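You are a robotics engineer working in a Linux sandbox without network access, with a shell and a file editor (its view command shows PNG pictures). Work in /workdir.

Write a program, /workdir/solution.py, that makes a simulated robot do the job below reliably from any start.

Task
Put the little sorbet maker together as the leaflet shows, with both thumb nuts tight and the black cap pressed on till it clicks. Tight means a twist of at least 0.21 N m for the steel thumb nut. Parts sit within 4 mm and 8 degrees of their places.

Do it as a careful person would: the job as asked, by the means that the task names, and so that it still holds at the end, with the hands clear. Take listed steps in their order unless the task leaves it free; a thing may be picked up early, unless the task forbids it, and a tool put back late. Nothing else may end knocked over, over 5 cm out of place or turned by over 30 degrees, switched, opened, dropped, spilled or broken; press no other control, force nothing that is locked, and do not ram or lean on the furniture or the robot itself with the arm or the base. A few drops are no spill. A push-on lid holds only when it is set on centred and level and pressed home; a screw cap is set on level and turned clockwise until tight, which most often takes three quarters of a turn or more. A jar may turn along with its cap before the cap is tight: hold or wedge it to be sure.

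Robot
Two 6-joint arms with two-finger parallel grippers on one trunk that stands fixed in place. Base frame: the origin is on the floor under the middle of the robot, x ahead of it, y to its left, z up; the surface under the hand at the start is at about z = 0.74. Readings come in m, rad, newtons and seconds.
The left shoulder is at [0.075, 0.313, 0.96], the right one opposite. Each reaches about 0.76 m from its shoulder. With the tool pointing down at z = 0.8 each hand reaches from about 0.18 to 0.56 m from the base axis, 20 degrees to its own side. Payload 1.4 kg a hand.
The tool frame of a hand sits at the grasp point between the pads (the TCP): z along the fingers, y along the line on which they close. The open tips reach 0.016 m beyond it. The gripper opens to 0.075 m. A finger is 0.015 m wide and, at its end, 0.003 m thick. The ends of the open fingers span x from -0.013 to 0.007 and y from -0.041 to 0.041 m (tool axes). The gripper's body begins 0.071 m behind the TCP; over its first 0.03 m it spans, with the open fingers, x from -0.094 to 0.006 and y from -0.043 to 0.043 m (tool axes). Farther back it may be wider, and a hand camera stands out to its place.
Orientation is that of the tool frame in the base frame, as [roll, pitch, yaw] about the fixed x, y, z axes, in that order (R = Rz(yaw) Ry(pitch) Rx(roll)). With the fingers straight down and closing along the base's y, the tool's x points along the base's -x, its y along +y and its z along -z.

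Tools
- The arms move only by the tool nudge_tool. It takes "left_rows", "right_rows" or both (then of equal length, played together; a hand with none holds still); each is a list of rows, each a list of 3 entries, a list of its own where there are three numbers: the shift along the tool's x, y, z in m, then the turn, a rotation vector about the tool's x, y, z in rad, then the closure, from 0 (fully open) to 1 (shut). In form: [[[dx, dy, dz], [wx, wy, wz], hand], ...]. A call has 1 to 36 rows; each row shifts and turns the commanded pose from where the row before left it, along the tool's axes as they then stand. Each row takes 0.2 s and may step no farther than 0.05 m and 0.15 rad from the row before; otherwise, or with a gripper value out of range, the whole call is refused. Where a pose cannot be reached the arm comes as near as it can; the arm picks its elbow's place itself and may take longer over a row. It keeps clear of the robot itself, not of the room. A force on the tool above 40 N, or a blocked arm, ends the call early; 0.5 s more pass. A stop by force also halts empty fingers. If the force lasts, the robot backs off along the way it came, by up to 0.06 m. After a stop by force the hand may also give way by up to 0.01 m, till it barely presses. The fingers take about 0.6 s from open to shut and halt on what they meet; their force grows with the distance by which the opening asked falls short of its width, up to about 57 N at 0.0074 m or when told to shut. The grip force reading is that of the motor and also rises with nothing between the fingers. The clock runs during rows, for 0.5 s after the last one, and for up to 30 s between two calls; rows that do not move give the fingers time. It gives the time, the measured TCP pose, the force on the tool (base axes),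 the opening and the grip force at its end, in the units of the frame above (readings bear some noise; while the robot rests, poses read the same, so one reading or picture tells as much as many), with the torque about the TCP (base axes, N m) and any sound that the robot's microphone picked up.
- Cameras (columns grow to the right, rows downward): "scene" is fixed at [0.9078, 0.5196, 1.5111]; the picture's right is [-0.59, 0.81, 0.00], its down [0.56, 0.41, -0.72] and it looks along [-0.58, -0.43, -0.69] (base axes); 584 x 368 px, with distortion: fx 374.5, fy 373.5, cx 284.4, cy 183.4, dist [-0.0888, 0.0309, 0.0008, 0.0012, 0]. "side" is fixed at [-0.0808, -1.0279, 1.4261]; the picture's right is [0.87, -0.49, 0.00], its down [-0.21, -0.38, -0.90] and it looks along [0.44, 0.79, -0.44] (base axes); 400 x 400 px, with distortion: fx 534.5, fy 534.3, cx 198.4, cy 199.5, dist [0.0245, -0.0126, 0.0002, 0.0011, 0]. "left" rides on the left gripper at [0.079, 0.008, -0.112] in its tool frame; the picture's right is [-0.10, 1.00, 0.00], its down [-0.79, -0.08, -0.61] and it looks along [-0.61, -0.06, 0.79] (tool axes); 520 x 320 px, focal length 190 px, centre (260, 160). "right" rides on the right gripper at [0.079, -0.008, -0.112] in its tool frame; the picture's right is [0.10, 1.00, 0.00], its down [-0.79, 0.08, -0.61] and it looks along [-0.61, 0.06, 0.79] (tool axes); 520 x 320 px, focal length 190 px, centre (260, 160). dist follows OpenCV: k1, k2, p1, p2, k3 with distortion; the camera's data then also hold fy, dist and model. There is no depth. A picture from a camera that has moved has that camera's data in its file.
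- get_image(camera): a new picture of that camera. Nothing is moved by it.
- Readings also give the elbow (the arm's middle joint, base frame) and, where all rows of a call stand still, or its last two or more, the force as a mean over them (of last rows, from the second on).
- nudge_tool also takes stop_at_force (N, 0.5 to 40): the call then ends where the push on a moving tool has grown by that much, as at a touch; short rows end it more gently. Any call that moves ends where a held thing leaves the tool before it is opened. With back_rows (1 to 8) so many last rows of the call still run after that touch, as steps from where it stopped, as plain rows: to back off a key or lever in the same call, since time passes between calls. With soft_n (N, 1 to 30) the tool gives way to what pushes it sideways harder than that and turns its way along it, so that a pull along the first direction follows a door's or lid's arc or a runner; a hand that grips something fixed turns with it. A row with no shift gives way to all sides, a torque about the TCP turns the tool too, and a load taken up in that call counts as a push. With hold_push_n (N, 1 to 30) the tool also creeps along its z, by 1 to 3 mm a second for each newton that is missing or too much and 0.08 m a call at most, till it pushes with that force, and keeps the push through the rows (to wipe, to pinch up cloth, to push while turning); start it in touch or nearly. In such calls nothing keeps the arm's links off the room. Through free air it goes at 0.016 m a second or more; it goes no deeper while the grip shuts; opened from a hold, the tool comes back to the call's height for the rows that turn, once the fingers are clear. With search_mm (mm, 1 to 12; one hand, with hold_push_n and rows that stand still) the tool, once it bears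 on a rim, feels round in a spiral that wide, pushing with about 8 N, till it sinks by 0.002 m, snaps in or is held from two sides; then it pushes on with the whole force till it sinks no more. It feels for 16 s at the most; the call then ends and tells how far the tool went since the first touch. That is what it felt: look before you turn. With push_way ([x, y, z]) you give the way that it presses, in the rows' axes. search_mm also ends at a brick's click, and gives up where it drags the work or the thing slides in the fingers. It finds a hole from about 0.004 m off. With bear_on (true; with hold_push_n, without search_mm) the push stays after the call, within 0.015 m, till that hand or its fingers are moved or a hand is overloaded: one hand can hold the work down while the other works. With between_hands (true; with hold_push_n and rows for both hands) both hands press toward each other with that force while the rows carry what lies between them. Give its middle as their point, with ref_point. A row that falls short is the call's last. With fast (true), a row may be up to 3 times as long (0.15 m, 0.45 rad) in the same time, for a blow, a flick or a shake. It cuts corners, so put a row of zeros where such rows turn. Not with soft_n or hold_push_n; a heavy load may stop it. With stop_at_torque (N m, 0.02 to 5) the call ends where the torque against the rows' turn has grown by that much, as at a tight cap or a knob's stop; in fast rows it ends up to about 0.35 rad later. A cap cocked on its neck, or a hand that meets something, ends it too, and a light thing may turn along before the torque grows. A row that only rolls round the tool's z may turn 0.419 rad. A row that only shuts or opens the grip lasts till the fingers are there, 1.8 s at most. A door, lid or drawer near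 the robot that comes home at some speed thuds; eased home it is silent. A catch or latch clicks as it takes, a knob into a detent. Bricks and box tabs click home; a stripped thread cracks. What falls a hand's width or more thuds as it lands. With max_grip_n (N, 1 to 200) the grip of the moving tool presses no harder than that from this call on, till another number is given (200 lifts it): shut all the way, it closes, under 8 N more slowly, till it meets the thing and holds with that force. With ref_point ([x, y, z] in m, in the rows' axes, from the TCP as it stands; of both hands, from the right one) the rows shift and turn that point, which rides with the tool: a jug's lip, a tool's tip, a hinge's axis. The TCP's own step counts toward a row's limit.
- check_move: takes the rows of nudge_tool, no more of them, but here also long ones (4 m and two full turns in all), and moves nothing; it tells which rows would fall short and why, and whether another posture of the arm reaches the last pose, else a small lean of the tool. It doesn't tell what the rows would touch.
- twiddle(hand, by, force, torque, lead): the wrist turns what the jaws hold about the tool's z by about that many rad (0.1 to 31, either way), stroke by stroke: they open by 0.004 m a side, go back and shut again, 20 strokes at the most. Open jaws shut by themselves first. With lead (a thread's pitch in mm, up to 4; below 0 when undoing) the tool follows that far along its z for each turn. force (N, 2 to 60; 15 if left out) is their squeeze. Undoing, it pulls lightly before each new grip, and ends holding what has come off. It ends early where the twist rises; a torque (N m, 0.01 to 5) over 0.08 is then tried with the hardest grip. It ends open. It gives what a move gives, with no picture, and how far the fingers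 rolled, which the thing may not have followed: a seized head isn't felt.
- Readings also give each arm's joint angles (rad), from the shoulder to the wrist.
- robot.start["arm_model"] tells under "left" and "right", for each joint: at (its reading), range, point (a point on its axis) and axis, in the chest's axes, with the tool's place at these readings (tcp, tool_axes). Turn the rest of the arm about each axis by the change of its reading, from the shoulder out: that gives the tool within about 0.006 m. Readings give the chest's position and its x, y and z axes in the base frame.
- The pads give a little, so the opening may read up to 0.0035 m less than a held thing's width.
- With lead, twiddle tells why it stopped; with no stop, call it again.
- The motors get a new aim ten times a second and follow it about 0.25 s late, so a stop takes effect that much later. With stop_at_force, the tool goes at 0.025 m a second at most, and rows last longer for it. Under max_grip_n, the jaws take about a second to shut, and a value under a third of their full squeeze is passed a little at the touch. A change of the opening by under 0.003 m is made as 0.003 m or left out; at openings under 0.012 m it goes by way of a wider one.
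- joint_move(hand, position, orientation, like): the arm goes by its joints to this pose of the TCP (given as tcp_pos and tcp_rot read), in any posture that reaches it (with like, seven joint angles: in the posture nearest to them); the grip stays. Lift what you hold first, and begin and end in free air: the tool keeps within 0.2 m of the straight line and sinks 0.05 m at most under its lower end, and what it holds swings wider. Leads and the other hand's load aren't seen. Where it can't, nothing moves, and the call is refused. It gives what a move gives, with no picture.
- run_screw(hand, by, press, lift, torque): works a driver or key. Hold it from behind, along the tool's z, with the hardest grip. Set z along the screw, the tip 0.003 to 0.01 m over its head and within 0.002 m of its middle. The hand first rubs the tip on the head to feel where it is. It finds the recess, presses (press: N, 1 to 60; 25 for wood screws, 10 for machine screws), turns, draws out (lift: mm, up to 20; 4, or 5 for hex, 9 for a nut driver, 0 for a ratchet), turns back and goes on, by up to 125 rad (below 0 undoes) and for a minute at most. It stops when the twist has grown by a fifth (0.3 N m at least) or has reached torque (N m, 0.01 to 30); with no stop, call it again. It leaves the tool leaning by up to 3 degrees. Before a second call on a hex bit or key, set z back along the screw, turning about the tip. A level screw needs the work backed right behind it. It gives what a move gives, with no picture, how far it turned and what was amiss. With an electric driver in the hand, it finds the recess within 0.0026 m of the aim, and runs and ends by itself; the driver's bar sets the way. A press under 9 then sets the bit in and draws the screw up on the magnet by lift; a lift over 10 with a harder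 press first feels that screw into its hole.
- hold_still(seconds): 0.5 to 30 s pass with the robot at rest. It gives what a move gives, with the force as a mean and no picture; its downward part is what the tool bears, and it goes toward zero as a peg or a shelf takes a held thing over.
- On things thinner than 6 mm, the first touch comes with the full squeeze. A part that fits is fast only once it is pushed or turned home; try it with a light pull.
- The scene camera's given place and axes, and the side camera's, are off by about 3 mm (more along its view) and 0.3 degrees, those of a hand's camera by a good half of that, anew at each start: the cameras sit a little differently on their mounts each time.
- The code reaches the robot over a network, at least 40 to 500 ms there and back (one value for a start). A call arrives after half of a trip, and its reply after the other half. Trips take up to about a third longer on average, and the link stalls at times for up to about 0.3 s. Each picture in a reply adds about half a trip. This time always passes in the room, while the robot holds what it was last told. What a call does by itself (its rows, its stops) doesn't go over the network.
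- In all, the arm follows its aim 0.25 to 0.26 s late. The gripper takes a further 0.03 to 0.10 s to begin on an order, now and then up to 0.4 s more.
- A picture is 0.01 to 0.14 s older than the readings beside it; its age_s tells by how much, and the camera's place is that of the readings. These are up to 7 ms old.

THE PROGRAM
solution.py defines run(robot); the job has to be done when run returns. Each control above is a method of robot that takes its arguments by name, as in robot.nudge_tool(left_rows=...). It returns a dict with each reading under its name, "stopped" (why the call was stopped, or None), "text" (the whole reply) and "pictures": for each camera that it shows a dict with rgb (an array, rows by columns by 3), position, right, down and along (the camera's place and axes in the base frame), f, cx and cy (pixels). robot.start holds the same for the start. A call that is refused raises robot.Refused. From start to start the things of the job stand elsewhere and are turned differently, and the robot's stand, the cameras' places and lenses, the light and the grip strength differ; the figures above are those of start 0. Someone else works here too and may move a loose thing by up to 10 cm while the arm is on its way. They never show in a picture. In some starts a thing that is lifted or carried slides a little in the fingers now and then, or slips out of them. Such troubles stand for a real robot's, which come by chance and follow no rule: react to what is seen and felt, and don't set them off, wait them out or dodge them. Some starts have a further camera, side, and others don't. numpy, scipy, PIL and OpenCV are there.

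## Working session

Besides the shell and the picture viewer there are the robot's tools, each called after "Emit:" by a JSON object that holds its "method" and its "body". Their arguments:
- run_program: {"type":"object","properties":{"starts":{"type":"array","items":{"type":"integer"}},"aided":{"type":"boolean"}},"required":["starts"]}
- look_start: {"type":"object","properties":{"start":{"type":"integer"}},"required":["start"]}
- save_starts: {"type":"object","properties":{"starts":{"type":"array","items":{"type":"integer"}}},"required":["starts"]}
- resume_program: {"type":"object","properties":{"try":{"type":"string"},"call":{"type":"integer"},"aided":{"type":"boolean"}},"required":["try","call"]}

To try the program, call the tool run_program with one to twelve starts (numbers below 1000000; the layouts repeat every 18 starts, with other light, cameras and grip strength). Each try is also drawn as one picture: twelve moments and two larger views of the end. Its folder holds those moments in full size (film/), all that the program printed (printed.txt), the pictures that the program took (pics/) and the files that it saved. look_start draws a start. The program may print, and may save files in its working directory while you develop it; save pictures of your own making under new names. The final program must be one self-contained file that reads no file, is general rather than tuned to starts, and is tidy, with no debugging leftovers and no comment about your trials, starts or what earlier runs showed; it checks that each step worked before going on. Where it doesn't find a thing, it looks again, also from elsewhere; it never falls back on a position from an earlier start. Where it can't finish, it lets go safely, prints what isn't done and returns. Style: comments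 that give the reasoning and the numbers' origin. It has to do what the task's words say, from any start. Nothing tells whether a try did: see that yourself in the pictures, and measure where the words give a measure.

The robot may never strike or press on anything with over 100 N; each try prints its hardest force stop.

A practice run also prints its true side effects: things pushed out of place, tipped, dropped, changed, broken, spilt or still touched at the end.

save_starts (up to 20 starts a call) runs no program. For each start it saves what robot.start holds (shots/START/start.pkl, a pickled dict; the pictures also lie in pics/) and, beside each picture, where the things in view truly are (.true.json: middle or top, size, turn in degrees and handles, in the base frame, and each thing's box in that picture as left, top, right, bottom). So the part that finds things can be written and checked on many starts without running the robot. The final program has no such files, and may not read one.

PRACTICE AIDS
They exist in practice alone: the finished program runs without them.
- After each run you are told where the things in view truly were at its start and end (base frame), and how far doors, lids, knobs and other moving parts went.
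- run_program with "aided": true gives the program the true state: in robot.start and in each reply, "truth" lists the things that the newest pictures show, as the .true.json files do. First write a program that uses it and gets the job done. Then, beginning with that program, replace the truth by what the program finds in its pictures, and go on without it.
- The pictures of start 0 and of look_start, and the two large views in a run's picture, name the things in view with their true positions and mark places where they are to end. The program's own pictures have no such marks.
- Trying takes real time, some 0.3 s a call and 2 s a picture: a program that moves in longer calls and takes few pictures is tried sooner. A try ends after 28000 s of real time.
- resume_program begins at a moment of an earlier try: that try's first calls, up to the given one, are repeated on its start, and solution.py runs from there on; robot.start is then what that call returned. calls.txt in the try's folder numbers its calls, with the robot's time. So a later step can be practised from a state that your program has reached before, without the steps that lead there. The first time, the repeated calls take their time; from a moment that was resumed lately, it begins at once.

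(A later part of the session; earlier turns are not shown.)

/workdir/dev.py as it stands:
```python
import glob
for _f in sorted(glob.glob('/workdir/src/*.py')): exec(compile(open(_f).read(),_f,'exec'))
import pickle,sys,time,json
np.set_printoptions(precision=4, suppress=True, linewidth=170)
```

```bash
cd /workdir && cat src/g_fit.py src/e_shape.py
```

```text
# ----------------------------------------------------------------------------
# Fitting shapes to pictures. Most parts are bright steel that mirrors the room,
# so only edges count, whichever side of them is the lighter.
# ----------------------------------------------------------------------------
def edge_offsets(view, pixels, normals, reach):
    """For each point the likeliest edge across it: its offset (px) and strength (0 to 1)."""
    steps = np.arange(-np.ceil(2.5 * reach + 1.5), np.ceil(2.5 * reach + 1.5) + 0.1, 0.5)
    sideways = np.array([-1.0, 0, 1])[:, None, None, None] * (normals[:, ::-1] * [1, -1])[:, None]
    profile = sample(view.colour, pixels[:, None] + steps[:, None] * normals[:, None] + sideways).mean(0)
    slope, steps = norm(profile[:, 2:] - profile[:, :-2]), steps[2:-2]
    before, middle, after = slope[:, :-2], slope[:, 1:-1], slope[:, 2:]
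    strength = middle ** 2 / (middle ** 2 + view.faint ** 2) * ((middle > before) & (middle >= after))
    # A strong edge has a weak halo beside it, which must not be taken for one.
    strength *= np.minimum(1, 2 * middle / (maximum_filter1d(middle, 11, axis=1) + 1e-6)) ** 2
    pick = np.arange(len(pixels)), (strength * np.exp(-0.5 * (steps / reach) ** 2)).argmax(1)
    fine = 0.25 * (after - before)[pick] / np.maximum((2 * middle - before - after)[pick], 1e-6)
    return steps[pick[1]] + np.clip(fine, -0.25, 0.25), strength[pick]


def edge_equations(views, bodies, others, reach):
    """Normal equations for the poses of the cameras and then of the bodies.

    Each body gets a score (the share of its edges that is seen where it should
    be) and the number of its edge points in sight.
    """
    size = 6 * (len(views) + len(bodies))
    H, g = np.zeros((size, size)), np.zeros(size)
    for i, body in enumerate(bodies, len(views)):
        found = body.seen = 0.0
        for k, view in enumerate(views):
            points, pixels, normals, weights = visible_edges(view, body, [b for b in (*bodies, *others) if b is not body])
            if len(points) == 0:
                continue
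            # A view that is only planned has no picture; it is taken to show what it should.
            planned = view.colour is None
            offset, strength = (0 * weights, 0.7) if planned else edge_offsets(view, pixels, normals, reach)
            found += weights @ (strength * np.exp(-0.5 * (offset / 0.7) ** 2))
            body.seen += weights.sum()
            weights = weights * strength / (1 + (offset / reach) ** 2) ** 2 / (0.5 * reach) ** 2
            by_point = (normals[:, None] @ view.by_point(points))[:, 0]
            J = np.c_[-by_point, -np.cross(points - view.camera[:3, 3], by_point),
                      by_point, np.cross(points - body.position, by_point)]
            index = np.r_[6 * k:6 * k + 6, 6 * i:6 * i + 6]
            H[np.ix_(index, index)] += J.T * weights @ J
            g[index] -= J.T @ (weights * offset)
        body.score = found / (body.seen + 3)
    return H, g


def prior_equations(views, bodies, rests):
    """Normal equations that hold the cameras and the bodies to where they are expected."""
    J, misses = np.eye(6 * (len(views) + len(bodies))), list(rests)
    for i, body in enumerate(bodies, len(views)):
        misses.append(difference(body.pose, body.base.pose @ body.expected if body.base else body.expected))
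        if body.base:
            k = len(views) + bodies.index(body.base)
            J[6 * i:6 * i + 6, 6 * k:6 * k + 6] = -carried(body.position - body.base.position)
    weighted = J.T / np.concatenate([item.spread for item in (*views, *bodies)]) ** 2
    return weighted @ J, weighted @ np.concatenate(misses)


def fit(views, bodies, others=(), reaches=(3, 2, 1.5, 1, 1, 0.8), trust=1.0):
    """Move the bodies till their edges, which count by trust, lie on those in the pictures.

    The cameras may give a little too; returns their poses.
    """
    rests = np.zeros((len(views), 6))
    for reach in reaches:
        (H, g), (stiffness, pull) = edge_equations(views, bodies, others, reach), prior_equations(views, bodies, rests)
        steps = -np.linalg.solve(trust * H + stiffness, trust * g + pull).reshape(-1, 6)
        rests += steps[:len(views)]
        for view, rest in zip(views, rests):
            view.place(view.rest + rest)
        for body, step in zip(bodies, steps[len(views):]):
            body.pose = moved(body.pose, step)
    cameras = [view.camera for view in views]
    for view in views:
        view.place(view.rest)
    return cameras


def edge_field(colour, faint):
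    """Edge strength times (cos, sin) of twice the edge normal's angle; clutter averages out in it."""
    gx, gy = (cv2.Sobel(colour, cv2.CV_32F, *order, scale=1 / 8) for order in ((1, 0), (0, 1)))
    xx, yy, xy = (cv2.transform(product, np.ones((1, 3))) for product in (gx * gx, gy * gy, gx * gy))
    return np.dstack([xx - yy, 2 * xy]) / (cv2.dilate(xx + yy, np.ones((3, 3))) + faint ** 2)[..., None]


def doubled(normals):
    return np.c_[normals[:, 0] ** 2 - normals[:, 1] ** 2, 2 * normals[:, 0] * normals[:, 1]]


def search(views, shape, poses, shifts, others=()):
    """Try each pose with each shift (base axes); returns the best pose and its score."""
    scores = np.zeros((len(poses), len(shifts)))
    for score, pose in zip(scores, poses):
        total = 3.0
        for view in views:
            points, pixels, normals, weights = visible_edges(view, Body(shape, pose), others)
            if len(points) < 5:
                continue
            # Over a small range the outline only moves in the picture, so one map serves all shifts.
            middle = points.mean(0)
            moves = view.project(middle + shifts)[0] - view.project(middle)[0]
            margin = min(int(np.abs(moves).max()) + 2, 60)
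            low = np.floor(pixels.min(0)).astype(int)
            template = np.zeros((*(pixels.max(0) - low + 2).astype(int)[::-1], 2), np.float32)
            np.add.at(template, tuple(np.round(pixels - low).astype(int).T[::-1]), weights[:, None] * doubled(normals))
            size = np.array(template.shape[1::-1]) + 2 * margin
            window = cv2.warpAffine(view.field, np.c_[np.eye(2), margin - low], size, flags=cv2.INTER_NEAREST)
            score += sample(cv2.matchTemplate(window, template, cv2.TM_CCORR), moves + margin)
            total += weights.sum()
        score /= total
    i, k = np.unravel_index(scores.argmax(), scores.shape)
    return shift(shifts[k]) @ poses[i], scores[i, k]


def reconsider(views, body, guesses, others):
    """One of many poses near body's, if the pictures clearly favour it; else None."""
    scores = np.zeros(len(guesses))
    for view in views:
        points, _, normals, weights = visible_edges(view, body, others)
        every = len(points) // 150 + 1
        points, signs = apply(inv(body.pose), points[::every]), (every * weights[:, None] * doubled(normals))[::every]
        for part in np.array_split(np.arange(len(guesses)), len(guesses) // 1000 + 1):
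            scores[part] += (sample(view.field, view.project(apply(guesses[part], points))[0]) * signs).sum((1, 2))
    old, new = (Body(body.shape, pose, [0.0012] * 3 + [0.015] * 3) for pose in (body.pose, guesses[scores.argmax()]))
    for each in (old, new):
        fit(views, [each], others, trust=0.2)
    print('  reconsider', fmt(difference(old.pose, body.pose)), round(old.score, 2), fmt(difference(new.pose, body.pose)), round(new.score, 2), round(new.seen))  #dbg
    return new.pose if new.score > old.score + 0.03 + 0.5 / np.sqrt(new.seen + 1) else None


def slides(shape):
    """Ways in which a part can slide between the pads (tool frame), a millimetre apart."""
    x, z, turn = grid([0.008, 0.008, 0.12 * shape.size], MM).T
    return shift(np.c_[x, 0 * x, z]) @ spin(1, turn / shape.size)


class Plan:
    """The pictures laid over each other on level planes. An edge shows sharply only at its true height."""
    CELL, LAYER = 2 * MM, 3 * MM
    BORDER = 65     # empty cells all round, for shapes that stick out of the plan

    def __init__(self, views, low, high):
        self.views, self.layers = views, {}
        self.low, self.size = np.array(low), np.ceil((np.array(high) - low) / self.CELL).astype(int)

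    def layer(self, k):
        """At the height k * LAYER, maps (per cent) of level edges in 4 directions, of upright edges and of the tints.

        An edge that runs square to a map's direction counts below zero in it.
        """
        if k in self.layers:
            return self.layers[k]
        size, corner = self.size, np.r_[self.low, k * self.LAYER]
        total, count = np.zeros((6, *size[::-1]), np.float32), np.zeros(size[::-1], np.float32)
        for view in self.views:
            away = corner - view.camera[:3, 3]
            x, y = np.meshgrid(*(np.float32(away[i] + self.CELL * np.arange(size[i])) for i in (0, 1)), sparse=True)
            R = view.camera[:3, :3]
            lens = np.array([[view.f, 0, view.centre[0]], [0, view.f, view.centre[1]], [0, 0, 1]])
            warp = lens @ R.T @ np.c_[self.CELL * EX, self.CELL * EY, away]
            colour, tints, clear = (cv2.warpPerspective(image, warp, size, flags=cv2.WARP_INVERSE_MAP | cv2.INTER_LINEAR)
                                    for image in (view.colour, view.tints, view.clear))
            # Steep views from near count most; what lies behind the camera does not count.
            squared, height = x * x + y * y + np.float32(1e-4), float(max(-away[2], 1e-3))
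            weight = height / (squared + (height ** 2 + 0.01)) ** 1.5 * (clear > 252)
            weight *= float(R[0, 2]) * x + float(R[1, 2]) * y > 0.03 + height * R[2, 2]
            cos, sin = np.moveaxis(edge_field(colour, view.faint), 2, 0) * weight
            # An upright edge points away from the spot under the camera.
            total[:3] += [cos, sin, ((y * y - x * x) * cos - 2 * x * y * sin) / squared]
            total[3:] += np.moveaxis(tints, 2, 0) * (weight / 255)
            count += weight
        cos, sin, *others = (cv2.GaussianBlur(100 * t / (count + 3), (0, 0), 0.7) for t in total)
        maps = np.int8(np.round([cos, 0.707 * (cos + sin), sin, 0.707 * (sin - cos), *others]))
        self.layers[k] = np.pad(maps, ((0, 0), (self.BORDER,) * 2, (self.BORDER,) * 2))
        return self.layers[k]

    def scan(self, shape, poses, others, count):
        """Slide the poses (given at x = y = 0) over the plan; returns the likeliest few free places."""
        best, which = np.zeros(self.size[::-1], np.float32), np.zeros(self.size[::-1], int)
        for i, pose in enumerate(poses):
            eye = apply(inv(pose), pose[:3, 3] + [-0.4, 0, 1])
            points, tangents = shape.edges_from(eye)
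            keep = ~shape.hides(eye, points)
            points, tangents = points[keep], tangents[keep] @ pose[:3, :3].T
            # Directions 4 to 7 are square to 0 to 3; then come upright edges and the tints.
            steep = np.abs(tangents[:, 2]) > 0.8
            maps = np.where(steep, 8, np.round(np.arctan2(tangents[:, 0], -tangents[:, 1]) / np.pi * 8).astype(int) % 8)
            # Signs of each kind must show, or any straight line on the table would pass for a part.
            kinds = [(points[own], maps[own], own.mean() ** 0.5)
                     for own in (steep, ~steep & ((maps + 2) % 8 < 4), ~steep & ((maps + 2) % 8 >= 4)) if own.any()]
            kinds += [(spots, np.full(len(spots), 9 + tint), 0.4) for tint, spots in shape.spots.items()]
            score = 0
            for points, maps, weight in kinds:
                picks = np.unique(np.linspace(0, len(points) - 1, 60).astype(int))
                cells = np.round(apply(pose, points[picks]) / [self.CELL, self.CELL, self.LAYER]).astype(int)
                total = np.zeros(self.size[::-1], np.int16)
                for (x, y, k), m in zip(cells + [self.BORDER, self.BORDER, 0], maps[picks]):
                    window = self.layer(k)[m - 4 * (m >= 4), y:y + self.size[1], x:x + self.size[0]]
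                    (np.subtract if 4 <= m < 8 else np.add)(total, window, out=total)
                score = score + weight * cv2.log(np.maximum(total, 0) / np.float32(100 * len(picks)) + np.float32(0.03))
            score = np.exp(score / sum(weight for *_, weight in kinds))
            which[score > best] = i
            best = np.maximum(best, score)
        y, x = np.nonzero(best == cv2.dilate(best, np.ones((9, 9))))
        places = (shift(*(self.low + self.CELL * np.array([x[k], y[k]])), 0) @ poses[which[y[k], x[k]]]
                  for k in np.argsort(-best[y, x])[:500])
        return list(itertools.islice((pose for pose in places if has_room(shape, pose, others)), count))


def has_room(shape, pose, others):
    """Whether a shape's middle keeps out of the other things."""
    middle = apply(pose, shape.hull.mean(0, keepdims=True))
    return all(other.shape.distance(apply(inv(other.pose), middle))[0] > 2 * MM for other in others)


def tinted(views, body):
    """How well the tint that shows least is seen where the body should have it (0 to 1)."""
    shares = [1.0]
    for tint, spots in body.shape.spots.items():
        pixels = [view.project(apply(body.pose, spots))[0] for view in views]
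        clear = np.array([sample(view.clear, p) for view, p in zip(views, pixels)]) / 255
        seen = np.array([sample(view.tints, p)[:, tint] for view, p in zip(views, pixels)]) / 255
        shares.append((clear * seen).sum() / (clear.sum() + 0.1))
    return min(shares)


def best_views(views, body, others, count):
    """The views that show most of a body."""
    shown = [visible_edges(view, body, others)[3].sum() for view in views]
    return [views[k] for k in np.argsort(shown)[::-1][:count] if shown[k] > 3]


def refine(views, shape, pose, others, reach=0.006, turn=0.0):
    """The body that fits best within about reach (m) and turn (rad) of pose."""
    views = best_views(views, Body(shape, pose), others, 7)
    middle = shift(shape.middle)
    turns = grid([turn, turn, turn * (shape.folds > 0)], max(turn, 1e-3))
    poses = [pose @ moved(middle, np.r_[0, 0, 0, t]) @ inv(middle) for t in turns]
    pose, _ = search(views, shape, poses, grid([reach] * 3, max(reach / 8, MM)), others)
    body = Body(shape, pose, [0.004] * 3 + [0.1] * 3)
    fit(views, [body], others)
    return body

# ----------------------------------------------------------------------------
# Shapes: the edges that a picture should show of a thing, and what it hides.
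# ----------------------------------------------------------------------------
class Shape:
    """A thing made of turned and prismatic pieces; sizes are given in mm."""

    def __init__(self, name, spacing=1.5, folds=0):
        self.name, self.spacing = name, spacing * MM
        self.folds = folds      # how often it looks the same in a full turn; 0 if it is round
        self.points, self.tangents, self.hull = np.zeros((3, 0, 3))     # its sharp edges, and all its extremes
        self.walls, self.discs, self.bends, self.blocks, self.pinches, self.spots = [], [], [], [], [], {}

    def add(self, points, tangents):
        self.points = np.vstack([self.points, points])
        self.tangents = np.vstack([self.tangents, np.broadcast_to(tangents, points.shape)])
        return self.cover(points)

    def cover(self, points):
        self.hull = np.vstack([self.hull, points])
        self.low, self.high = self.hull.min(0), self.hull.max(0)
        self.middle, self.size = (self.low + self.high) / 2, norm(self.high - self.low)
        return self

    def shares(self, length):
        n = max(2, round(length / self.spacing))
        return (np.arange(n) + 0.5) / n

    def edge(self, a, b):
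        a, b = np.array(a) * MM, np.array(b) * MM
        return self.add(a + np.outer(self.shares(norm(b - a)), b - a), unit(b - a))

    def outline(self, corners, z):
        for a, b in zip(corners, np.roll(corners, -1, 0)):
            self.edge([*a, z], [*b, z])
        return self

    def ring(self, radius, z, at):
        """Points on a level circle, and their outward directions."""
        angle = 2 * np.pi * self.shares(2 * np.pi * radius * MM)
        out = np.c_[np.cos(angle), np.sin(angle), 0 * angle]
        return (radius * out + [*at, z]) * MM, out

    def circle(self, radius, z, at=(0, 0)):
        points, out = self.ring(radius, z, at)
        return self.add(points, np.cross(EZ, out))

    def turned(self, profile, at=(0, 0), smooth=()):
        """A piece turned about z from (radius, z) points; smooth ones show only where they are its outline."""
        for i, (radius, z) in enumerate(profile):
            points, out = self.ring(radius, z, at)
            self.cover(points)
            if radius > 0 and i not in smooth:
                self.add(points, np.cross(EZ, out))
            elif radius > 0 and 0 < i < len(profile) - 1:
                normals = [dz * out - dr * EZ for dr, dz in np.diff(profile[i - 1:i + 2], axis=0)]
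                self.bends.append((points, np.cross(EZ, out), np.array(normals)))
        for (r0, z0), (r1, z1) in itertools.pairwise(np.array(profile) * MM):
            (self.discs if z0 == z1 else self.walls).append((np.array([*at, 0]) * MM, r0, z0, r1, z1))
        return self

    def prism(self, corners, z0, z1):
        self.outline(corners, z0).outline(corners, z1)
        for corner in corners:
            self.edge([*corner, z0], [*corner, z1])
        return self.block(np.array([[*corner, z] for corner in corners for z in (z0, z1)]) * MM)

    def box(self, x, y, z):
        return self.prism(rectangle(x, y), *z)

    def block(self, corners):
        """A convex piece (m) that hides things but adds no edges."""
        self.blocks.append(np.unique(ConvexHull(corners).equations.round(6), axis=0))
        return self.cover(corners)

    def slab(self, x, y, z):
        return self.block(np.array(list(itertools.product(x, y, z))) * MM)

    def paint(self, tint, spots):
        """Spots inside the thing that show this tint from every side."""
        self.spots[tint] = np.array(spots) * MM
        return self

    def skin(self):
        """Points about a centimetre apart on the edges and round walls."""
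        ring = np.array([[np.cos(a), np.sin(a), 0] for a in np.arange(0, 360, 15) * DEG])
        points = np.vstack([self.points] + [at + (r0 + (r1 - r0) * s) * ring + (z0 + (z1 - z0) * s) * EZ
                                            for at, r0, z0, r1, z1 in self.walls for s in np.linspace(0, 1, 10)])
        return points[np.unique(np.floor(points / 0.012), axis=0, return_index=True)[1]]

    def pinch(self, centre, axes, width, cost=0.0):
        """A place to grip: its middle, the lines on which the fingers may close there, and its width."""
        for axis in np.atleast_2d(axes):
            self.pinches.append((np.array(centre) * MM, axis, width * MM, cost))
        return self

    def edges_from(self, eye):
        """Sharp edges and the outlines of round walls as seen from eye (own frame)."""
        points, tangents = [self.points], [self.tangents]
        for ring, along, normals in self.bends:
            outline = (normals * (eye - ring)).sum(2).prod(0) < 0
            points.append(ring[outline])
            tangents.append(along[outline])
        for at, r0, z0, r1, z1 in self.walls:
            x, y, z = eye - at
            share = (r0 + (r1 - r0) * (z - z0) / (z1 - z0)) / np.hypot(x, y)
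            if z1 > z0 and abs(share) < 1:
                for angle in np.arctan2(y, x) + np.arccos(share) * np.array([-1, 1]):
                    out = np.array([np.cos(angle), np.sin(angle), 0])
                    a, b = at + r0 * out + z0 * EZ, at + r1 * out + z1 * EZ
                    points.append(a + np.outer(self.shares(norm(b - a)), b - a))
                    tangents.append(np.broadcast_to(unit(b - a), points[-1].shape))
        return np.vstack(points), np.vstack(tangents)

    def hides(self, eye, points):
        """Which points lie behind this shape as seen from eye (own frame)."""
        ray = points - eye
        end = 1 - 1.2 * MM / norm(ray)      # a point on the surface does not hide itself
        hidden = np.zeros(len(points), bool)
        with np.errstate(divide="ignore", invalid="ignore"):
            for at, r0, z0, r1, z1 in self.walls:
                e, slope = eye - at, (r1 - r0) / (z1 - z0)
                radius = r0 + slope * (e[2] - z0)
                a = ray[:, 0] ** 2 + ray[:, 1] ** 2 - (slope * ray[:, 2]) ** 2
                b = ray[:, :2] @ e[:2] - radius * slope * ray[:, 2]
                root = np.sqrt(b * b - a * (e[:2] @ e[:2] - radius ** 2))
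                for t in ((-b - root) / a, (-b + root) / a):
                    z = e[2] + t * ray[:, 2]
                    hidden |= (t > 0) & (t < end) & ((z - z0) * (z - z1) < 0)
            for at, r0, z, r1, _ in self.discs:
                t = (z - eye[2]) / ray[:, 2]
                radius = norm((eye - at + t[:, None] * ray)[:, :2])
                hidden |= (t > 0) & (t < end) & ((radius - r0) * (radius - r1) < 0)
            for faces in self.blocks:
                speed = ray @ faces[:, :3].T
                t = -(faces[:, :3] @ eye + faces[:, 3] + 0.1 * MM) / speed
                hidden |= np.where(speed < 0, t, 0).max(1) < np.minimum(np.where(speed >= 0, t, 1).min(1), end)
        return hidden

    def distance(self, points):
        """Distance of points (own frame) from the surface; below zero inside a block."""
        least = np.full(len(points), np.inf)
        for at, r0, z0, r1, z1 in self.walls + self.discs:
            r, z = np.hypot(points[:, 0] - at[0], points[:, 1] - at[1]) - r0, points[:, 2] - z0
            t = np.clip((r * (r1 - r0) + z * (z1 - z0)) / ((r1 - r0) ** 2 + (z1 - z0) ** 2), 0, 1)
            least = np.minimum(least, np.hypot(r - t * (r1 - r0), z - t * (z1 - z0)))
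        for faces in self.blocks:
            least = np.minimum(least, (faces[:, :3] @ points.T + faces[:, 3:]).max(0))
        return least


def rectangle(x, y):
    """Corners from two ranges; a single number is a width about zero."""
    (x0, x1), (y0, y1) = ((-v / 2, v / 2) if np.isscalar(v) else v for v in (x, y))
    return np.array([[x0, y0], [x1, y0], [x1, y1], [x0, y1]])


def hexagon(across_flats):
    angle = np.arange(6) * 60 * DEG
    return across_flats / np.sqrt(3) * np.c_[np.cos(angle), np.sin(angle)]


class Body:
    """A shape at a pose.

    For a fit it also has the pose at which it is expected (in the frame of its base, if it rides
    on one) and the spread (m, rad; base axes) that it may have about that.
    """

    def __init__(self, shape, pose, spread=None, expected=None, base=None):
        self.shape, self.pose, self.spread = shape, pose, spread
        self.expected, self.base = pose if expected is None else expected, base
        self.score = self.seen = 0.0
        self.lost = False       # whether it has to be looked for anew

    @property
    def position(self):
        return self.pose[:3, 3]


def in_sight(view, points, bodies):
    """Which points are in the picture and hidden neither by bodies nor by a hand."""
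    pixels, depth = view.project(points)
    keep = (depth > 0.02) & (sample(view.clear, pixels) > 252)
    eye = view.camera[:3, 3]
    rays = unit(points - eye)
    for body in [*bodies, *view.blockers]:
        # Only rays that pass through the ball round a body need the exact test.
        middle = apply(body.pose, body.shape.middle) - eye
        near = keep & (middle @ middle - np.maximum(rays @ middle, 0) ** 2 < body.shape.size ** 2 / 4)
        if near.any():
            back = inv(body.pose)
            keep[near] = ~body.shape.hides(apply(back, eye), apply(back, points[near]))
    return keep


def visible_edges(view, body, others):
    """Edge points of body in sight: points, pixels, normals in the picture, weights."""
    points, tangents = body.shape.edges_from(apply(inv(body.pose), view.camera[:3, 3]))
    points, tangents = apply(body.pose, points), tangents @ body.pose[:3, :3].T
    keep = in_sight(view, points, [body, *others])
    points, pixels = points[keep], view.project(points[keep])[0]
    along = (view.by_point(points) @ tangents[keep][..., None])[..., 0]
    # Points that crowd in the picture tell no more than one every 3 pixels would.
    weights = np.minimum(norm(along) * body.shape.spacing / 3, 1)
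    return points, pixels, unit(along)[:, ::-1] * [1, -1], weights


def sample(image, pixels):
    """Bilinear look-up; zero outside the picture."""
    flat = pixels.reshape(-1, 2).astype(np.float32)
    grid = np.pad(flat, ((0, -len(flat) % 1024 or 1024), (0, 0))).reshape(-1, 1024, 2)
    values = cv2.remap(image, grid, None, cv2.INTER_LINEAR)
    return values.reshape(-1, *image.shape[2:])[:len(flat)].reshape(pixels.shape[:-1] + image.shape[2:])
```

```bash
cd /workdir && cat devlib.py rec.py L tmp/r2.py tmp/n9.py
```

```text
from dev import *
import types,os
def arms_of(st):
    rb=types.SimpleNamespace(start=st); return {h:Arm(rb,h) for h in('left','right')}
def load9(path):
    st,log=pickle.load(open(path,'rb')); A=arms_of(st); V=[]
    for l in log:
        a=A[l['h']]
        if 'cmd' in l:
            a.read(l['r']); a.play=np.sign(l['cmd'][0]-np.array(l['r'][l['h']+'_joint angles'])[[0,1,3,4,5,6]])*([-1,1,1,1,1,-1] if l['h']=='left' else [1,1,1,1,-1,1])
        else: a.play=l['play']; a.opening=l['opening']
        v=View(a,l['pic']); v.tag=l.get('tag',''); v.l=l; V.append(v)
    return st,A,V
def calibrated(path,redo=False):
    st,A,V=load9(path); c=path.replace('log.pkl','cal.pkl')
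    if redo or not os.path.exists(c):
        t=time.time();n=calibrate(list(A.values()),V,[find_features(v) for v in V]); print(path,time.time()-t,n)
        pickle.dump(([a.errors for a in A.values()],[v.rest for v in V]),open(c,'wb'))
    e,r=pickle.load(open(c,'rb'))
    for a,x in zip(A.values(),e): a.errors=x
    for v,x in zip(V,r): v.rest=x; v.place(x)
    return st,A,V
def truth(st):
    tr={}
    for t in st['truth']: tr.setdefault(t['name'],[]).append(t)
    return tr
def overlay(view,bodies,scale=4,box=None,others=(),draw=True,pad=10,size=None):
    im=view.rgb[...,::-1]; P=[visible_edges(view,b,[o for o in (*bodies,*others) if o is not b])[1] for b in bodies]
    if box is None:
        a=np.vstack(P) if sum(map(len,P)) else np.array([[0,0],[519,319]]); lo=np.maximum(a.min(0)-pad,0).astype(int); hi=np.minimum(a.max(0)+pad,[520,320]).astype(int)
    else: lo,hi=np.array(box[:2]),np.array(box[2:])
    if size: scale=size/max(hi-lo)
    im=cv2.resize(im[lo[1]:hi[1],lo[0]:hi[0]],None,fx=scale,fy=scale,interpolation=cv2.INTER_CUBIC)
    if draw:
        for p,c in zip(P,[(255,0,255),(255,255,0),(0,255,255),(0,0,255)]*5):
            for u in (p-lo+0.5)*scale-0.5: cv2.circle(im,tuple(np.round(u*4).astype(int)),3,c,-1,cv2.LINE_AA,2)
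    return cv2.rotate(im,cv2.ROTATE_180)
def montage(ims,cols,path='tmp/a.png'):
    H=max(i.shape[0] for i in ims);W=max(i.shape[1] for i in ims)
    ims=[cv2.copyMakeBorder(i,0,H-i.shape[0],0,W-i.shape[1],0) for i in ims]
    while len(ims)%cols: ims.append(np.zeros_like(ims[0]))
    cv2.imwrite(path,np.vstack([np.hstack(ims[i:i+cols]) for i in range(0,len(ims),cols)]))
def crop(view,c,r,size=400):
    u,d=view.project(np.array(c)); k=r/d*view.f
    M=np.array([[-2*k/size,0,u[0]+k],[0,-2*k/size,u[1]+k]])
    return cv2.warpAffine(view.rgb[...,::-1],M,(size,size),flags=cv2.INTER_CUBIC|cv2.WARP_INVERSE_MAP)
def dimfit(views,maker,params,pose,free=None,reaches=(4,3,2,2,1.5,1.5,1,1,0.8,0.8,0.8),spread=None,others=(),sig=3.0,verbose=True):
    """fit pose + dimensions; maker(**params)->Shape"""
    params=dict(params); free=list(params) if free is None else free; p0=dict(params); n=len(free)
    spread=np.r_[[0.01]*3,[0.01,0.01,0.1]] if spread is None else np.array(spread)
    stiff=np.r_[spread,[sig]*n,np.tile(VIEW_SPREAD,len(views))]**-2.0
    rests=np.zeros((len(views),6)); pose0=pose
    for reach in reaches:
        S=maker(**params); H=np.diag(stiff); g=stiff*np.r_[difference(pose,pose0),[params[k]-p0[k] for k in free],rests.ravel()]
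        Sd=[]
        for k in free:
            for d in (1e-3,-1e-3):
                s=maker(**{**params,k:params[k]+d})
                if len(s.points)==len(S.points): break
            Sd.append((s,d))
        fo=to=0
        for k,v in enumerate(views):
            v.place(v.rest+rests[k]); b=Body(S,pose)
            pts,px,nr,w=visible_edges(v,b,others)
            if len(pts)==0: continue
            eye=apply(inv(pose),v.camera[:3,3]); allp=S.edges_from(eye)[0]
            from scipy.spatial import cKDTree
            idx=cKDTree(apply(pose,allp)).query(pts)[1]
            off,s=edge_offsets(v,px,nr,reach); fo+=w@(s*np.exp(-.5*(off/.7)**2)); to+=w.sum()
            w=w*s/(1+(off/reach)**2)**2/(0.5*reach)**2
            bp=(nr[:,None]@v.by_point(pts))[:,0]
            J=np.zeros((len(pts),len(stiff))); J[:,:3]=bp; J[:,3:6]=np.cross(pts-pose[:3,3],bp)
            for j,(sd,d) in enumerate(Sd):
                q=sd.edges_from(eye)[0]
                if len(q)==len(allp): J[:,6+j]=(((q-allp)[idx]/d@pose[:3,:3].T)*bp).sum(1)
            J[:,6+n+6*k:6+n+6*k+6]=np.c_[-bp,-np.cross(pts-v.camera[:3,3],bp)]
            H+=J.T*w@J; g-=J.T@(w*off)
        C=np.linalg.inv(H); st=-C@g; pose=moved(pose,st[:6])
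        for j,k in enumerate(free): params[k]+=st[6+j]
        rests+=st[6+n:].reshape(-1,6)
    for k,v in enumerate(views): v.place(v.rest+rests[k])
    sd=np.sqrt(np.diag(C))
    if verbose: print('pos',pose[:3,3],'yaw %.1f tilt %.1f score %.2f'%(heading(pose)/DEG,tilt(pose)/DEG,fo/to),' '.join('%s=%.2f(%.2f)'%(k,params[k],sd[6+j]) for j,k in enumerate(free)))
    return Body(maker(**params),pose),params
def ortho(V,z,x0,x1,y0,y1,step=0.001,n=None):
    X,Y=np.meshgrid(np.arange(x1,x0,-step),np.arange(y1,y0,-step),indexing='ij'); P=np.dstack([X,Y,0*X+z]); S=[]
    for v in V:
        px,d=v.project(P); ok=(sample(v.clear,px)>.99)&(d>0.05)&(d<0.55)
        if ok.mean()>0.05: S.append(np.where(ok[...,None],sample(v.rgb,px).astype(np.float32),np.nan))
    import warnings; warnings.simplefilter('ignore')
    return np.nan_to_num(np.nanmedian(S,0)).astype(np.uint8)[...,::-1].copy()
def layout(s):
    out={}
    for f in glob.glob(f'/workdir/shots/{s}/pics/*.true.json'):
        j=json.load(open(f)); j=j if isinstance(j,list) else j.get('things',j)
        for t in j:
            l=out.setdefault(t['name'],[])
            if not any(np.allclose(t['centre'],u['centre']) for u in l): l.append(t)
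    return out
NAMES={'little sorbet pail':PAIL,'little cream can':CAN,'little dasher':DASHER,'can lid':LID,'iron bridge':BRIDGE,'little crank':CRANK,'steel thumb nut':NUT,'shaft cap':CAP}
def middle(S): return (S.points.min(0)+S.points.max(0))/2 if S is not CAP else np.array([0,0,.01])
def sub(path,*pairs):
    s=open(path).read()
    for a,b in pairs:
        assert s.count(a)==1,(path,s.count(a),a); s=s.replace(a,b)
    open(path,'w').write(s)
def survey_of(run,stage='cal'):
    """Scene + calibrated survey views of a recorded run"""
    st,log=pickle.load(open(f'/workdir/runs/{run}/log.pkl','rb')); meta=pickle.load(open(f'/workdir/runs/{run}/views.pkl','rb'))
    S=Scene(types.SimpleNamespace(start=st)); A={a.side:a for a in S.arms}; V=[]; tr={}
    pics=[(r,log[i-1][2]) for i,(n,k,r) in enumerate(log) if n=='get_image']
    for (side,play,op),(r,before) in zip(meta,pics):
        a=A[side]; a.read(before); a.play,a.opening=play,op; V.append(View(a,r['pictures'][side]))
        for t in r.get('truth',[]):
            l=tr.setdefault(t['name'],[])
            if not any(np.allclose(t['centre'],u['centre'],atol=.003) for u in l): l.append(t)
    c=f'/workdir/runs/{run}/{stage}.pkl'
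    if stage=='cal' and not os.path.exists(c):
        S.tracks=calibrate(S.arms,V[:24]); save_stage(run,stage,S,V)
    e,r,S.tracks,things=pickle.load(open(c,'rb'))
    for a in S.arms: a.skew=np.mean([v.skew for v in V if v.arm is a],0)
    for v in V: v.q=v.arm.angles(v.reading)
    for a,x in zip(S.arms,e): a.errors=x.copy(); a.q=a.goal=PARK*MIRROR[a.side]; a.aim=forward(a.side,a.q)
    for v,x in zip(V,r): v.rest=x; v.place(x)
    S.things=[]; S.hazards=[]
    for n,P,sc in things: b=Body(SHAPES[n],P); b.score=sc; S.things.append(b)
    return S,V,tr
SHAPES={s.name:s for s in [BENCH,*NAMES.values()]}
def save_stage(run,stage,S,V):
    pickle.dump(([a.errors for a in S.arms],[v.rest for v in V],S.tracks,[(b.shape.name,b.pose,b.score) for b in S.things if b.shape.name!='unseen']),open(f'/workdir/runs/{run}/{stage}.pkl','wb'))
RUNS={int(p.split('start')[1]):os.path.basename(p) for p in glob.glob('/workdir/runs/01[123]_start*')}
RUNS=dict(sorted(RUNS.items()))
def tname(S): return [k for k in NAMES if NAMES[k] is S][0]
def miss(b,tr):
    d=[apply(b.pose,middle(b.shape))-t['centre'] for t in tr.get(tname(b.shape),[])]
    return min(d,key=norm) if d else np.ones(3)
def pmap(f,xs):
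    import multiprocessing as mp
    cv2.setNumThreads(1)
    with mp.Pool(2) as p: return p.map(f,list(xs),1)
def _dev_unpickle(path,robot=None):
    SH={s.name:s for s in (BENCH,PAIL,CAN,DASHER,LID,BRIDGE,NUT,CRANK,CAP,UNSEEN.shape)}
    class U(pickle.Unpickler):
        def persistent_load(s,p): return robot if p[0]=='robot' else SH[p[1]] if p[0]=='shape' else STEPS[p[1]] if p[0]=='step' else globals()[p[1]]
    return U(open(path,'rb')).load()
def revive(v):
    v.clear=np.uint8(v.clear>0)*np.uint8(255)
    smooth = cv2.GaussianBlur(v.rgb.astype(np.float32), (0, 0), 0.6)
    v.colour = cv2.cvtColor(smooth, cv2.COLOR_RGB2YCrCb) * np.float32([1, 1.5, 1.5])
    r, g, b = np.moveaxis(smooth, 2, 0)
    v.tints = np.uint8(255*np.clip(np.dstack([14 * (g - r) / (r + g + 20) - 0.7, 8 * (r - 2.2 * g) / (r + g + b + 20) - 0.25, 2.5 - smooth.max(2) / 35]), 0, 1))
    v.field = cv2.GaussianBlur(edge_field(v.colour, v.faint) * (v.clear>0)[..., None], (0, 0), 0.8)
def _stream(path,cls=pickle.Unpickler):
    f=open(path,'rb')
    while True:
        try: yield cls(f).load()
        except EOFError: return
class _U(pickle.Unpickler):
    def persistent_load(s,p): return None if p[0]=='robot' else {**SHAPES,'unseen':UNSEEN.shape}[p[1]] if p[0]=='shape' else globals()[p[1]]
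def shots_of(run,which=None):
    out={}
    for k,s in enumerate(_stream(f'/workdir/runs/{run}/shots.pks',_U)):
        if which is None or (which(s) if callable(which) else k in which):
            for v in s[0]:
                v.rgb=cv2.imdecode(v.rgb,1); v.clear=np.pad(v.free_mask(3)[2:-2,2:-2],2); revive(v)
                for b in v.blockers: b.shape.middle,b.shape.size=(b.shape.low+b.shape.high)/2,norm(b.shape.high-b.shape.low)
            out[k]=s
    return out
def log_of(run):
    L=list(_stream(f'/workdir/runs/{run}/log.pks')); return L[0],L[1:]
def state_of(run,tag,st=None):
    return _dev_unpickle(f'/workdir/runs/{run}/state_{tag}.pkl')
def views_of(J,log,lo,hi):
    """rebuild the Views of calls lo..hi (1-based) with the calibration of the checkpoint J"""
    A={a.side:a for a in J.arms}; V=[]; before=None
    for i,(n,k,r) in enumerate(log[:hi],1):
        if n!='get_image': before=r if isinstance(r,dict) else before
        elif i>=lo and k['camera'] in A:
            for a in A.values(): a.read({**before,'text':'','stopped':None})
            a=A[k['camera']]; a.play=np.zeros(6); v=View(a,r['pictures'][a.side]); v.blockers=[arm_as_body(J.other(a))]; v.call=i; v.truth=r.get('truth'); V.append(v)
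    return V


import pickle as _pk, time as _tm, traceback as _tb, os as _os, builtins as _bi
_LOG=[]; _SHOTS=[]
def print(*a,**k):
    if not _LOG: _LOG.append(open('log.txt','w',buffering=1))
    _bi.print(*a,**k,file=_LOG[0])
_PARTS={'little sorbet pail':'pail','little cream can':'can','little dasher':'dasher','can lid':'lid','iron bridge':'bridge','little crank':'crank','steel thumb nut':'nut','shaft cap':'cap'}
class Recorder:
    def __init__(s, robot): s._r=robot; s.start=robot.start; s.Refused=robot.Refused; s.n=0; s.known=set(); s.f=open('log.pks','wb'); _pk.dump(robot.start,s.f)
    def __getattr__(s, name):
        def call(**kw):
            try: r=getattr(s._r,name)(**kw)
            except s.Refused as e: print('REFUSED',name,e); raise
            s.n+=1; _pk.dump((name,kw,r),s.f); s.f.flush()
            if name=='get_image':
                for t in r.get('truth',[]):
                    key=(t['name'],tuple(t['centre']),t['yaw'],t['tilt'])
                    if t['name'] in _PARTS and key not in s.known:
                        s.known.add(key); print('      T',s.n,_PARTS[t['name']],t['centre'],t['yaw'],t['tilt'],t['foot_top_z'])
            return r
        return call
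_SH={s.name:s for s in (BENCH,PAIL,CAN,DASHER,LID,BRIDGE,NUT,CRANK,CAP,UNSEEN.shape)}
_CL={c.__name__:c for c in (Arm,Body,View,Move,Shape,Job,Fitting,Strokes)}
class _P(_pk.Pickler):
    def persistent_id(s,o):
        if isinstance(o,Recorder): return ('robot',)
        if isinstance(o,Shape) and _SH.get(o.name) is o: return ('shape',o.name)
        if isinstance(o,Step): return ('step',STEPS.index(o))
        if isinstance(o,type) and _CL.get(o.__name__) is o: return ('class',o.__name__)
def _load(path,robot=None):
    class U(_pk.Unpickler):
        def persistent_load(s,p): return robot if p[0]=='robot' else _SH[p[1]] if p[0]=='shape' else STEPS[p[1]] if p[0]=='step' else _CL[p[1]]
    return U(open(path,'rb')).load()
def _light(v):
    v=copy.copy(v); v.field=v.tints=v.colour=None; return v
def record(views,bodies,others,cameras=None):
    if not _SHOTS: _SHOTS.append(open('shots.pks','wb')); _SHOTS.append(0)
    views=[_light(v) for v in views[-4:]]
    for v in views:
        v.arm=copy.copy(v.arm); v.arm.reply=v.arm.held=None; v.rgb=cv2.imencode('.png',v.rgb)[1]; v.clear=cv2.imencode('.png',v.clear)[1]
    _P(_SHOTS[0]).dump((views,bodies,others,cameras)); _SHOTS[0].flush(); _SHOTS[1]+=1
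    _LOG[0].write('[%d]'%(_SHOTS[1]-1))
def checkpoint(job,tag,*more):
    job.calls=job.robot.n; job.more=more; keep=job.last_view; job.last_view={a:_light(v) for a,v in keep.items()}
    _P(open(f'state_{tag}.pkl','wb')).dump(job); job.last_view=keep
    print('== checkpoint',tag,'call',job.robot.n,'t',max(a.reply['t'] for a in job.arms),'real %.0f'%(_tm.time()-_T0))
def restore(robot,path):
    job=_load(path,robot); robot.n=job.calls
    return job
def final(job):
    import resource
    for c in ('scene','side'):
        try: job.robot.get_image(camera=c)
        except Exception: pass
    s='== end t %s calls %d real %.0f cpu %.0f rss %d'%(max(a.reply['t'] for a in job.arms),job.robot.n,_tm.time()-_T0,_tm.process_time(),resource.getrusage(resource.RUSAGE_SELF).ru_maxrss/1024)
    print(s); _bi.print(s)
    for l in open('log.txt'):
        if 'Trouble' in l or 'Stopped' in l or 'Error' in l: _bi.print(l.strip()[:150])
_T0=_tm.time()
#!/bin/bash
# L run from-pattern [count] : compact log
awk -v pat="$2" '$0~pat{p=1} p' runs/$1/log.txt | sed -e 's/; the commanded pose is now the measured one//' -e 's/^\[[0-9]*\]//' -e 's/\.0\([],]\)/\1/g' -e 's/, / /g' -e "s/\['stopped.*//" | grep -v -e "^ *sighted" -e "^ *measured" -e reconsider -e " T " | cut -c1-${W:-150} | head -${3:-100}
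import sys; sys.path.insert(0,'/workdir')
from devlib import *
# r2.py run:shot[:radius mm] ... -> tmp/a.png (plain | overlay) centred on the first body
ims=[]
for a in sys.argv[1:]:
    p=a.split(':'); run,k=p[0],int(p[1]); run=run if '_' in run else glob.glob(f'runs/*_start{run}')[-1][5:] if 0 else run
    views,bodies,others,cams=shots_of(run,[k])[k]
    for i,v in enumerate(views):
        if cams: v.camera=cams[i]
        b=bodies[0]; r=(float(p[2])*MM if len(p)>2 else max(norm(b.shape.high-b.shape.low)*.7,.03)); u,d=v.project(apply(b.pose,b.shape.middle)); kk=min(r/d*v.f,160)
        S=300; M=np.array([[-2*kk/S,0,u[0]+kk],[0,-2*kk/S,u[1]+kk]]); im=cv2.warpAffine(v.rgb[...,::-1],M,(S,S),flags=cv2.INTER_CUBIC|cv2.WARP_INVERSE_MAP); o=im.copy()
        for bb,c in zip(bodies,[(255,0,255)]+[(255,255,0),(0,255,255),(0,0,255)]*5):
            for q in visible_edges(v,bb,[x for x in (*bodies,*others) if x is not bb])[1]:
                cv2.circle(o,tuple(np.round((u+kk-q)*S/(2*kk)*4).astype(int)),4,c,-1,cv2.LINE_AA,2)
        cv2.putText(im,'%s %d %.2f'%(run[-2:],k,b.score),(3,14),0,.45,(0,255,255)); ims+=[im,o]
montage(ims,6)
import sys; sys.path.insert(0,'/workdir')
from devlib import *
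def one(name):
    S,V,tr=survey_of(name); W=V[:24]
    plan,found=Plan(W,*AREA),[]
    for shape in (BENCH,PAIL,CAN,LID,DASHER): found.append(find(plan,shape,found))
    level(S.arms,W,S.tracks,found); S.things=found; plan=Plan(W,*AREA)
    for shape in (BRIDGE,CRANK,CAP,NUT,NUT): S.things.append(find(plan,shape,S.things))
    save_stage(name,'lev',S,V)
    print(name,' '.join('%s %.2f %s'%(b.shape.name,b.score,np.round(miss(b,tr)*1e3).astype(int) if b.shape is not BENCH else '') for b in S.things),flush=True)
names=sys.argv[1:] or list(RUNS.values())
pmap(one,names)
```

```bash
cd /workdir && head -40 runs/023_start54/log.txt | cut -c1-160; echo ......; tail -40 runs/023_start54/log.txt | cut -c1-200
```

```text
      T 6 pail [0.402, -0.027, 0.838] 167.0 0 [0.74, 0.937]
      T 6 can [0.459, -0.22, 0.807] -76.0 0 [0.74, 0.875]
      T 6 dasher [0.48, -0.342, 0.838] 96.0 0 [0.74, 0.936]
      T 6 lid [0.323, -0.235, 0.753] 81.0 0 [0.74, 0.767]
      T 6 bridge [0.517, 0.274, 0.766] -90.0 0 [0.76, 0.772]
      T 6 crank [0.394, 0.426, 0.769] -178.0 9 [0.73, 0.809]
      T 6 nut [0.443, 0.323, 0.757] 94.0 0 [0.748, 0.766]
      T 6 nut [0.345, 0.334, 0.752] -86.0 63 [0.737, 0.767]
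      T 6 cap [0.309, 0.197, 0.75] 62.0 0 [0.74, 0.76]
bench [0.5068 0.2805 0.7406] 1 0 0.55
pail [ 0.3953 -0.025   0.7392] 167 0 0.68
can [ 0.4542 -0.2178  0.7401] 6 0 0.59
lid [ 0.3177 -0.2333  0.7404] 2 0 0.81
dasher [ 0.475  -0.3385  0.7399] 97 0 0.66
bridge [0.509  0.277  0.7592] 90 0 0.79
crank [0.4216 0.4299 0.7415] -178 9 0.66
cap [0.3004 0.1988 0.7407] 0 0 0.86
nut [0.4342 0.3252 0.7478] 3 0 0.71
nut [0.3436 0.3368 0.748 ] -176 64 0.79
== checkpoint survey call 54 t 108.7 real 320
can right 0.2 width 2.0 pitch 30 30 sweep 0 t 108.7
  sighted can [-0.4, 1.0, -0.2, 0.5, 1.7, 0.0] 0.72 209
[0]  sighted pail [-0.2, 0.3, -0.3, 0.1, 0.6, 8.0] 0.67 27
[1]  sighted dasher [0.3, 0.0, -0.2, -0.2, -0.2, -8.4] 0.71 377
[2]  sighted can [-0.6, -0.0, 0.2, -0.3, 3.3, 0.1] 0.72 241
[3]  sighted can [-0.3, -0.0, -0.0, -0.1, 4.0, 0.2] 0.73 450
[4]   arrive [-0.8, -0.1, -0.8, 1.7, 3.4, 3.3] [-1.2, -0.2, 2.4, -0.2, 4.0, -3.3] [-0.1, -0.9, 0.8, -1.6, 1.4, 0.5]
  at pick [0.0, -0.3, -0.2] [-0.0, 0.3, 0.2, 2.0, -0.2, 4.4]
  closed [-0.3, 2.2, -0.7, -12.2, 4.4, 0.9] 0.0037 56.7
  lifted [0.6, -1.7, -0.2, -10.4, -6.3, -5.1] 0.0037 [0.2, -0.6, -4.9]
      T 65 can [0.353, -0.058, 1.026] -20.0 3 [0.955, 1.097]
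  sighted pail [0.8, 1.5, 0.1, 0.3, 0.1, -1.6] 0.66 213
[5]  observer options 60 [-0.27  0.11 -0.08  1.01 -0.46 -1.36] [-80.3, 119.1, 425.0] 1.3
      T 69 can [0.403, -0.023, 0.977] -20.0 4 [0.906, 1.048]
  sighted pail [-0.5, -0.2, 0.1, -0.7, 1.2, -1.6] 0.66 179
[6]  reconsider [-1.1, 2.4, 1.0, 20.4, 21.1, 0.3] 0.32 [-1.4, 3.3, 3.0, 30.8, 25.0, 0.4] 0.55 353
  measured can [0.1, 2.8, -0.4, 13.9, 1.9, -0.2] 0.71 359 [2.7, -7.6, 170.8, -4.0, -65.4, -1826.5] SWITCHED
  measured pail [0.0, -0.0, -0.2, -0.4, 0.6, 0.3] 0.68 575 ([395.7, -23.8, 739.1], 0.7, [0.6, 2.0, 1.1, -0.2, -0.6, -3.1]) 
[7]   arrive [1.0, 0.8, 1.8, 6.3, -2.3, -6.1] [-0.7, -1.3, -4.3, 0.5, 0.5, 6.6] [-0.2, -0.5, 1.0, -1.2, 0.7, 0.2]
      T 73 can [0.403, -0.026, 0.842] -21.0 1 [0.774, 0.911]
......
   regrip 0 0 [1.0, -1.2, -0.6] [-0.6, -0.5, 1.6] 0.0248
   turn 0 180 to go 2.97 off [-1.2, -0.3, 0.4] tq [0.0, -110.0, 70.0] open 0.0248 27.8
   regrip 0 0 [0.9, -1.3, 0.3] [-0.6, -0.5, 1.3] 0.0248
   turn 0 180 to go 2.47 off [-1.1, 0.1, -0.1] tq [100.0, -80.0, 110.0] open 0.0248 27.4
   regrip 0 1 [0.4, -1.8, 0.3] [-0.6, -0.5, 1.5] 0.0248
   turn 1 180 to go 1.97 off [-2.0, -0.5, 0.0] tq [-180.0, -370.0, 100.0] open 0.0245 33.5
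   regrip 0 1 [1.3, -1.2, -0.3] [-0.9, -0.7, 1.6] 0.0245
   turn 1 180 to go 1.47 off [-0.9, 0.3, 0.6] tq [-90.0, -370.0, 100.0] open 0.0245 33.5
   regrip 0 1 [0.9, -1.2, 0.3] [-0.8, -0.6, 1.5] 0.0248
   turn 1 180 to go 0.97 off [-1.3, -0.0, -0.4] tq [50.0, -180.0, 80.0] open 0.0248 28.9
   regrip 0 1 [1.4, -1.3, 0.2] [-0.8, -0.6, 1.6] 0.0248
   turn 1 180 to go 0.47 off [-0.2, 1.0, -0.1] tq [200.0, -40.0, 110.0] open 0.0248 27.8
   regrip 0 1 [0.9, -1.7, -0.1] [-0.6, -0.5, 1.7] 0.0248
   turn 1 110 to go 0.17 off [-0.6, -0.4, 0.7] tq [300.0, 100.0, 110.0] open 0.0245 34.0
   turn 110 120 to go 0.14 off [-0.9, -0.3, 0.7] tq [-20.0, -340.0, 100.0] open 0.0245 34.1
   turn 120 131 to go 0.11 off [-1.0, -0.4, 0.3] tq [30.0, -190.0, 100.0] open 0.0245 33.7
   turn 131 141 to go 0.08 off [-1.1, -0.2, 0.5] tq [170.0, 100.0, 120.0] open 0.0245 33.5
   turn 141 150 to go 0.05 off [-1.3, -0.2, 0.3] tq [-150.0, -200.0, 80.0] open 0.0245 33.3
   turn 150 161 to go 0.03 off [-1.1, 0.1, 0.1] tq [-150.0, -440.0, 120.0] open 0.0245 33.8
   turn 161 170 to go 0.00 off [-1.4, -0.1, 0.5] tq [170.0, 0.0, 80.0] open 0.0245 33.3
   turn 170 180 to go 0.00 off [-1.5, -0.0, 0.3] tq [-70.0, -220.0, 100.0] open 0.0245 33.6
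   regrip 0 1 [1.3, -1.2, -0.7] [-0.7, -0.6, 1.7] 0.0248
   turn 1 10 to go 0.00 off [-1.2, 0.8, 0.7] tq [-160.0, 70.0, 230.0] open 0.0248 27.3
   turn 10 18 to go 0.00 off [-0.7, 0.9, 0.6] tq [260.0, 30.0, 480.0] open 0.0248 27.8
== checkpoint 4nut call 272 t 663.5 real 1427
nut left 5.8 width 28.9 pitch 16 48 sweep 0 t 663.5
      T 274 dasher [0.402, -0.026, 0.856] 166.0 0 [0.758, 0.954]
      T 274 lid [0.403, -0.026, 0.895] 95.0 0 [0.882, 0.909]
      T 274 nut [0.306, -0.005, 0.932] 140.0 0 [0.923, 0.941]
  sighted nut [0.8, -0.1, -0.1, -4.3, -7.9, -1.9] 0.78 48
[54]      T 277 nut [0.288, 0.424, 0.753] 7.0 90 [0.74, 0.765]
  sighted nut [-9.9, -5.0, -0.0, -0.8, -1.7, 4.6] 0.19 68
[55]Trouble: the nut is not where it was t 671.6
  locate nut 0.02 [-69.3, 76.9, 7.4, -839.0, 57.2, 2136.6] 0.43739779423702874
[56]  locate nut 0.13 [-18.7, 147.5, 7.1, 613.0, -17.7, 3019.5] 0.44172030709094245
[57]  locate nut 0.17 [-109.1, -248.8, -9.8, -1653.3, -125.2, 2664.4] 0.41715386699798174
[58]  locate nut 1.0 [141.2, -905.9, 3.5, 1356.0, 1066.0, -1868.6] 0.5120299267510448
[59]  locate nut 1.0 [11.0, 91.5, 0.0, 1799.6, 268.7, -2497.4] 0.38528256253050064
[60]Stopped, as the nut is nowhere to be seen. Not done: the second nut tight; the crank on the shaft; the cap pressed on.
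== end t 1073.9 calls 389 real 1870 cpu 133 rss 383
```

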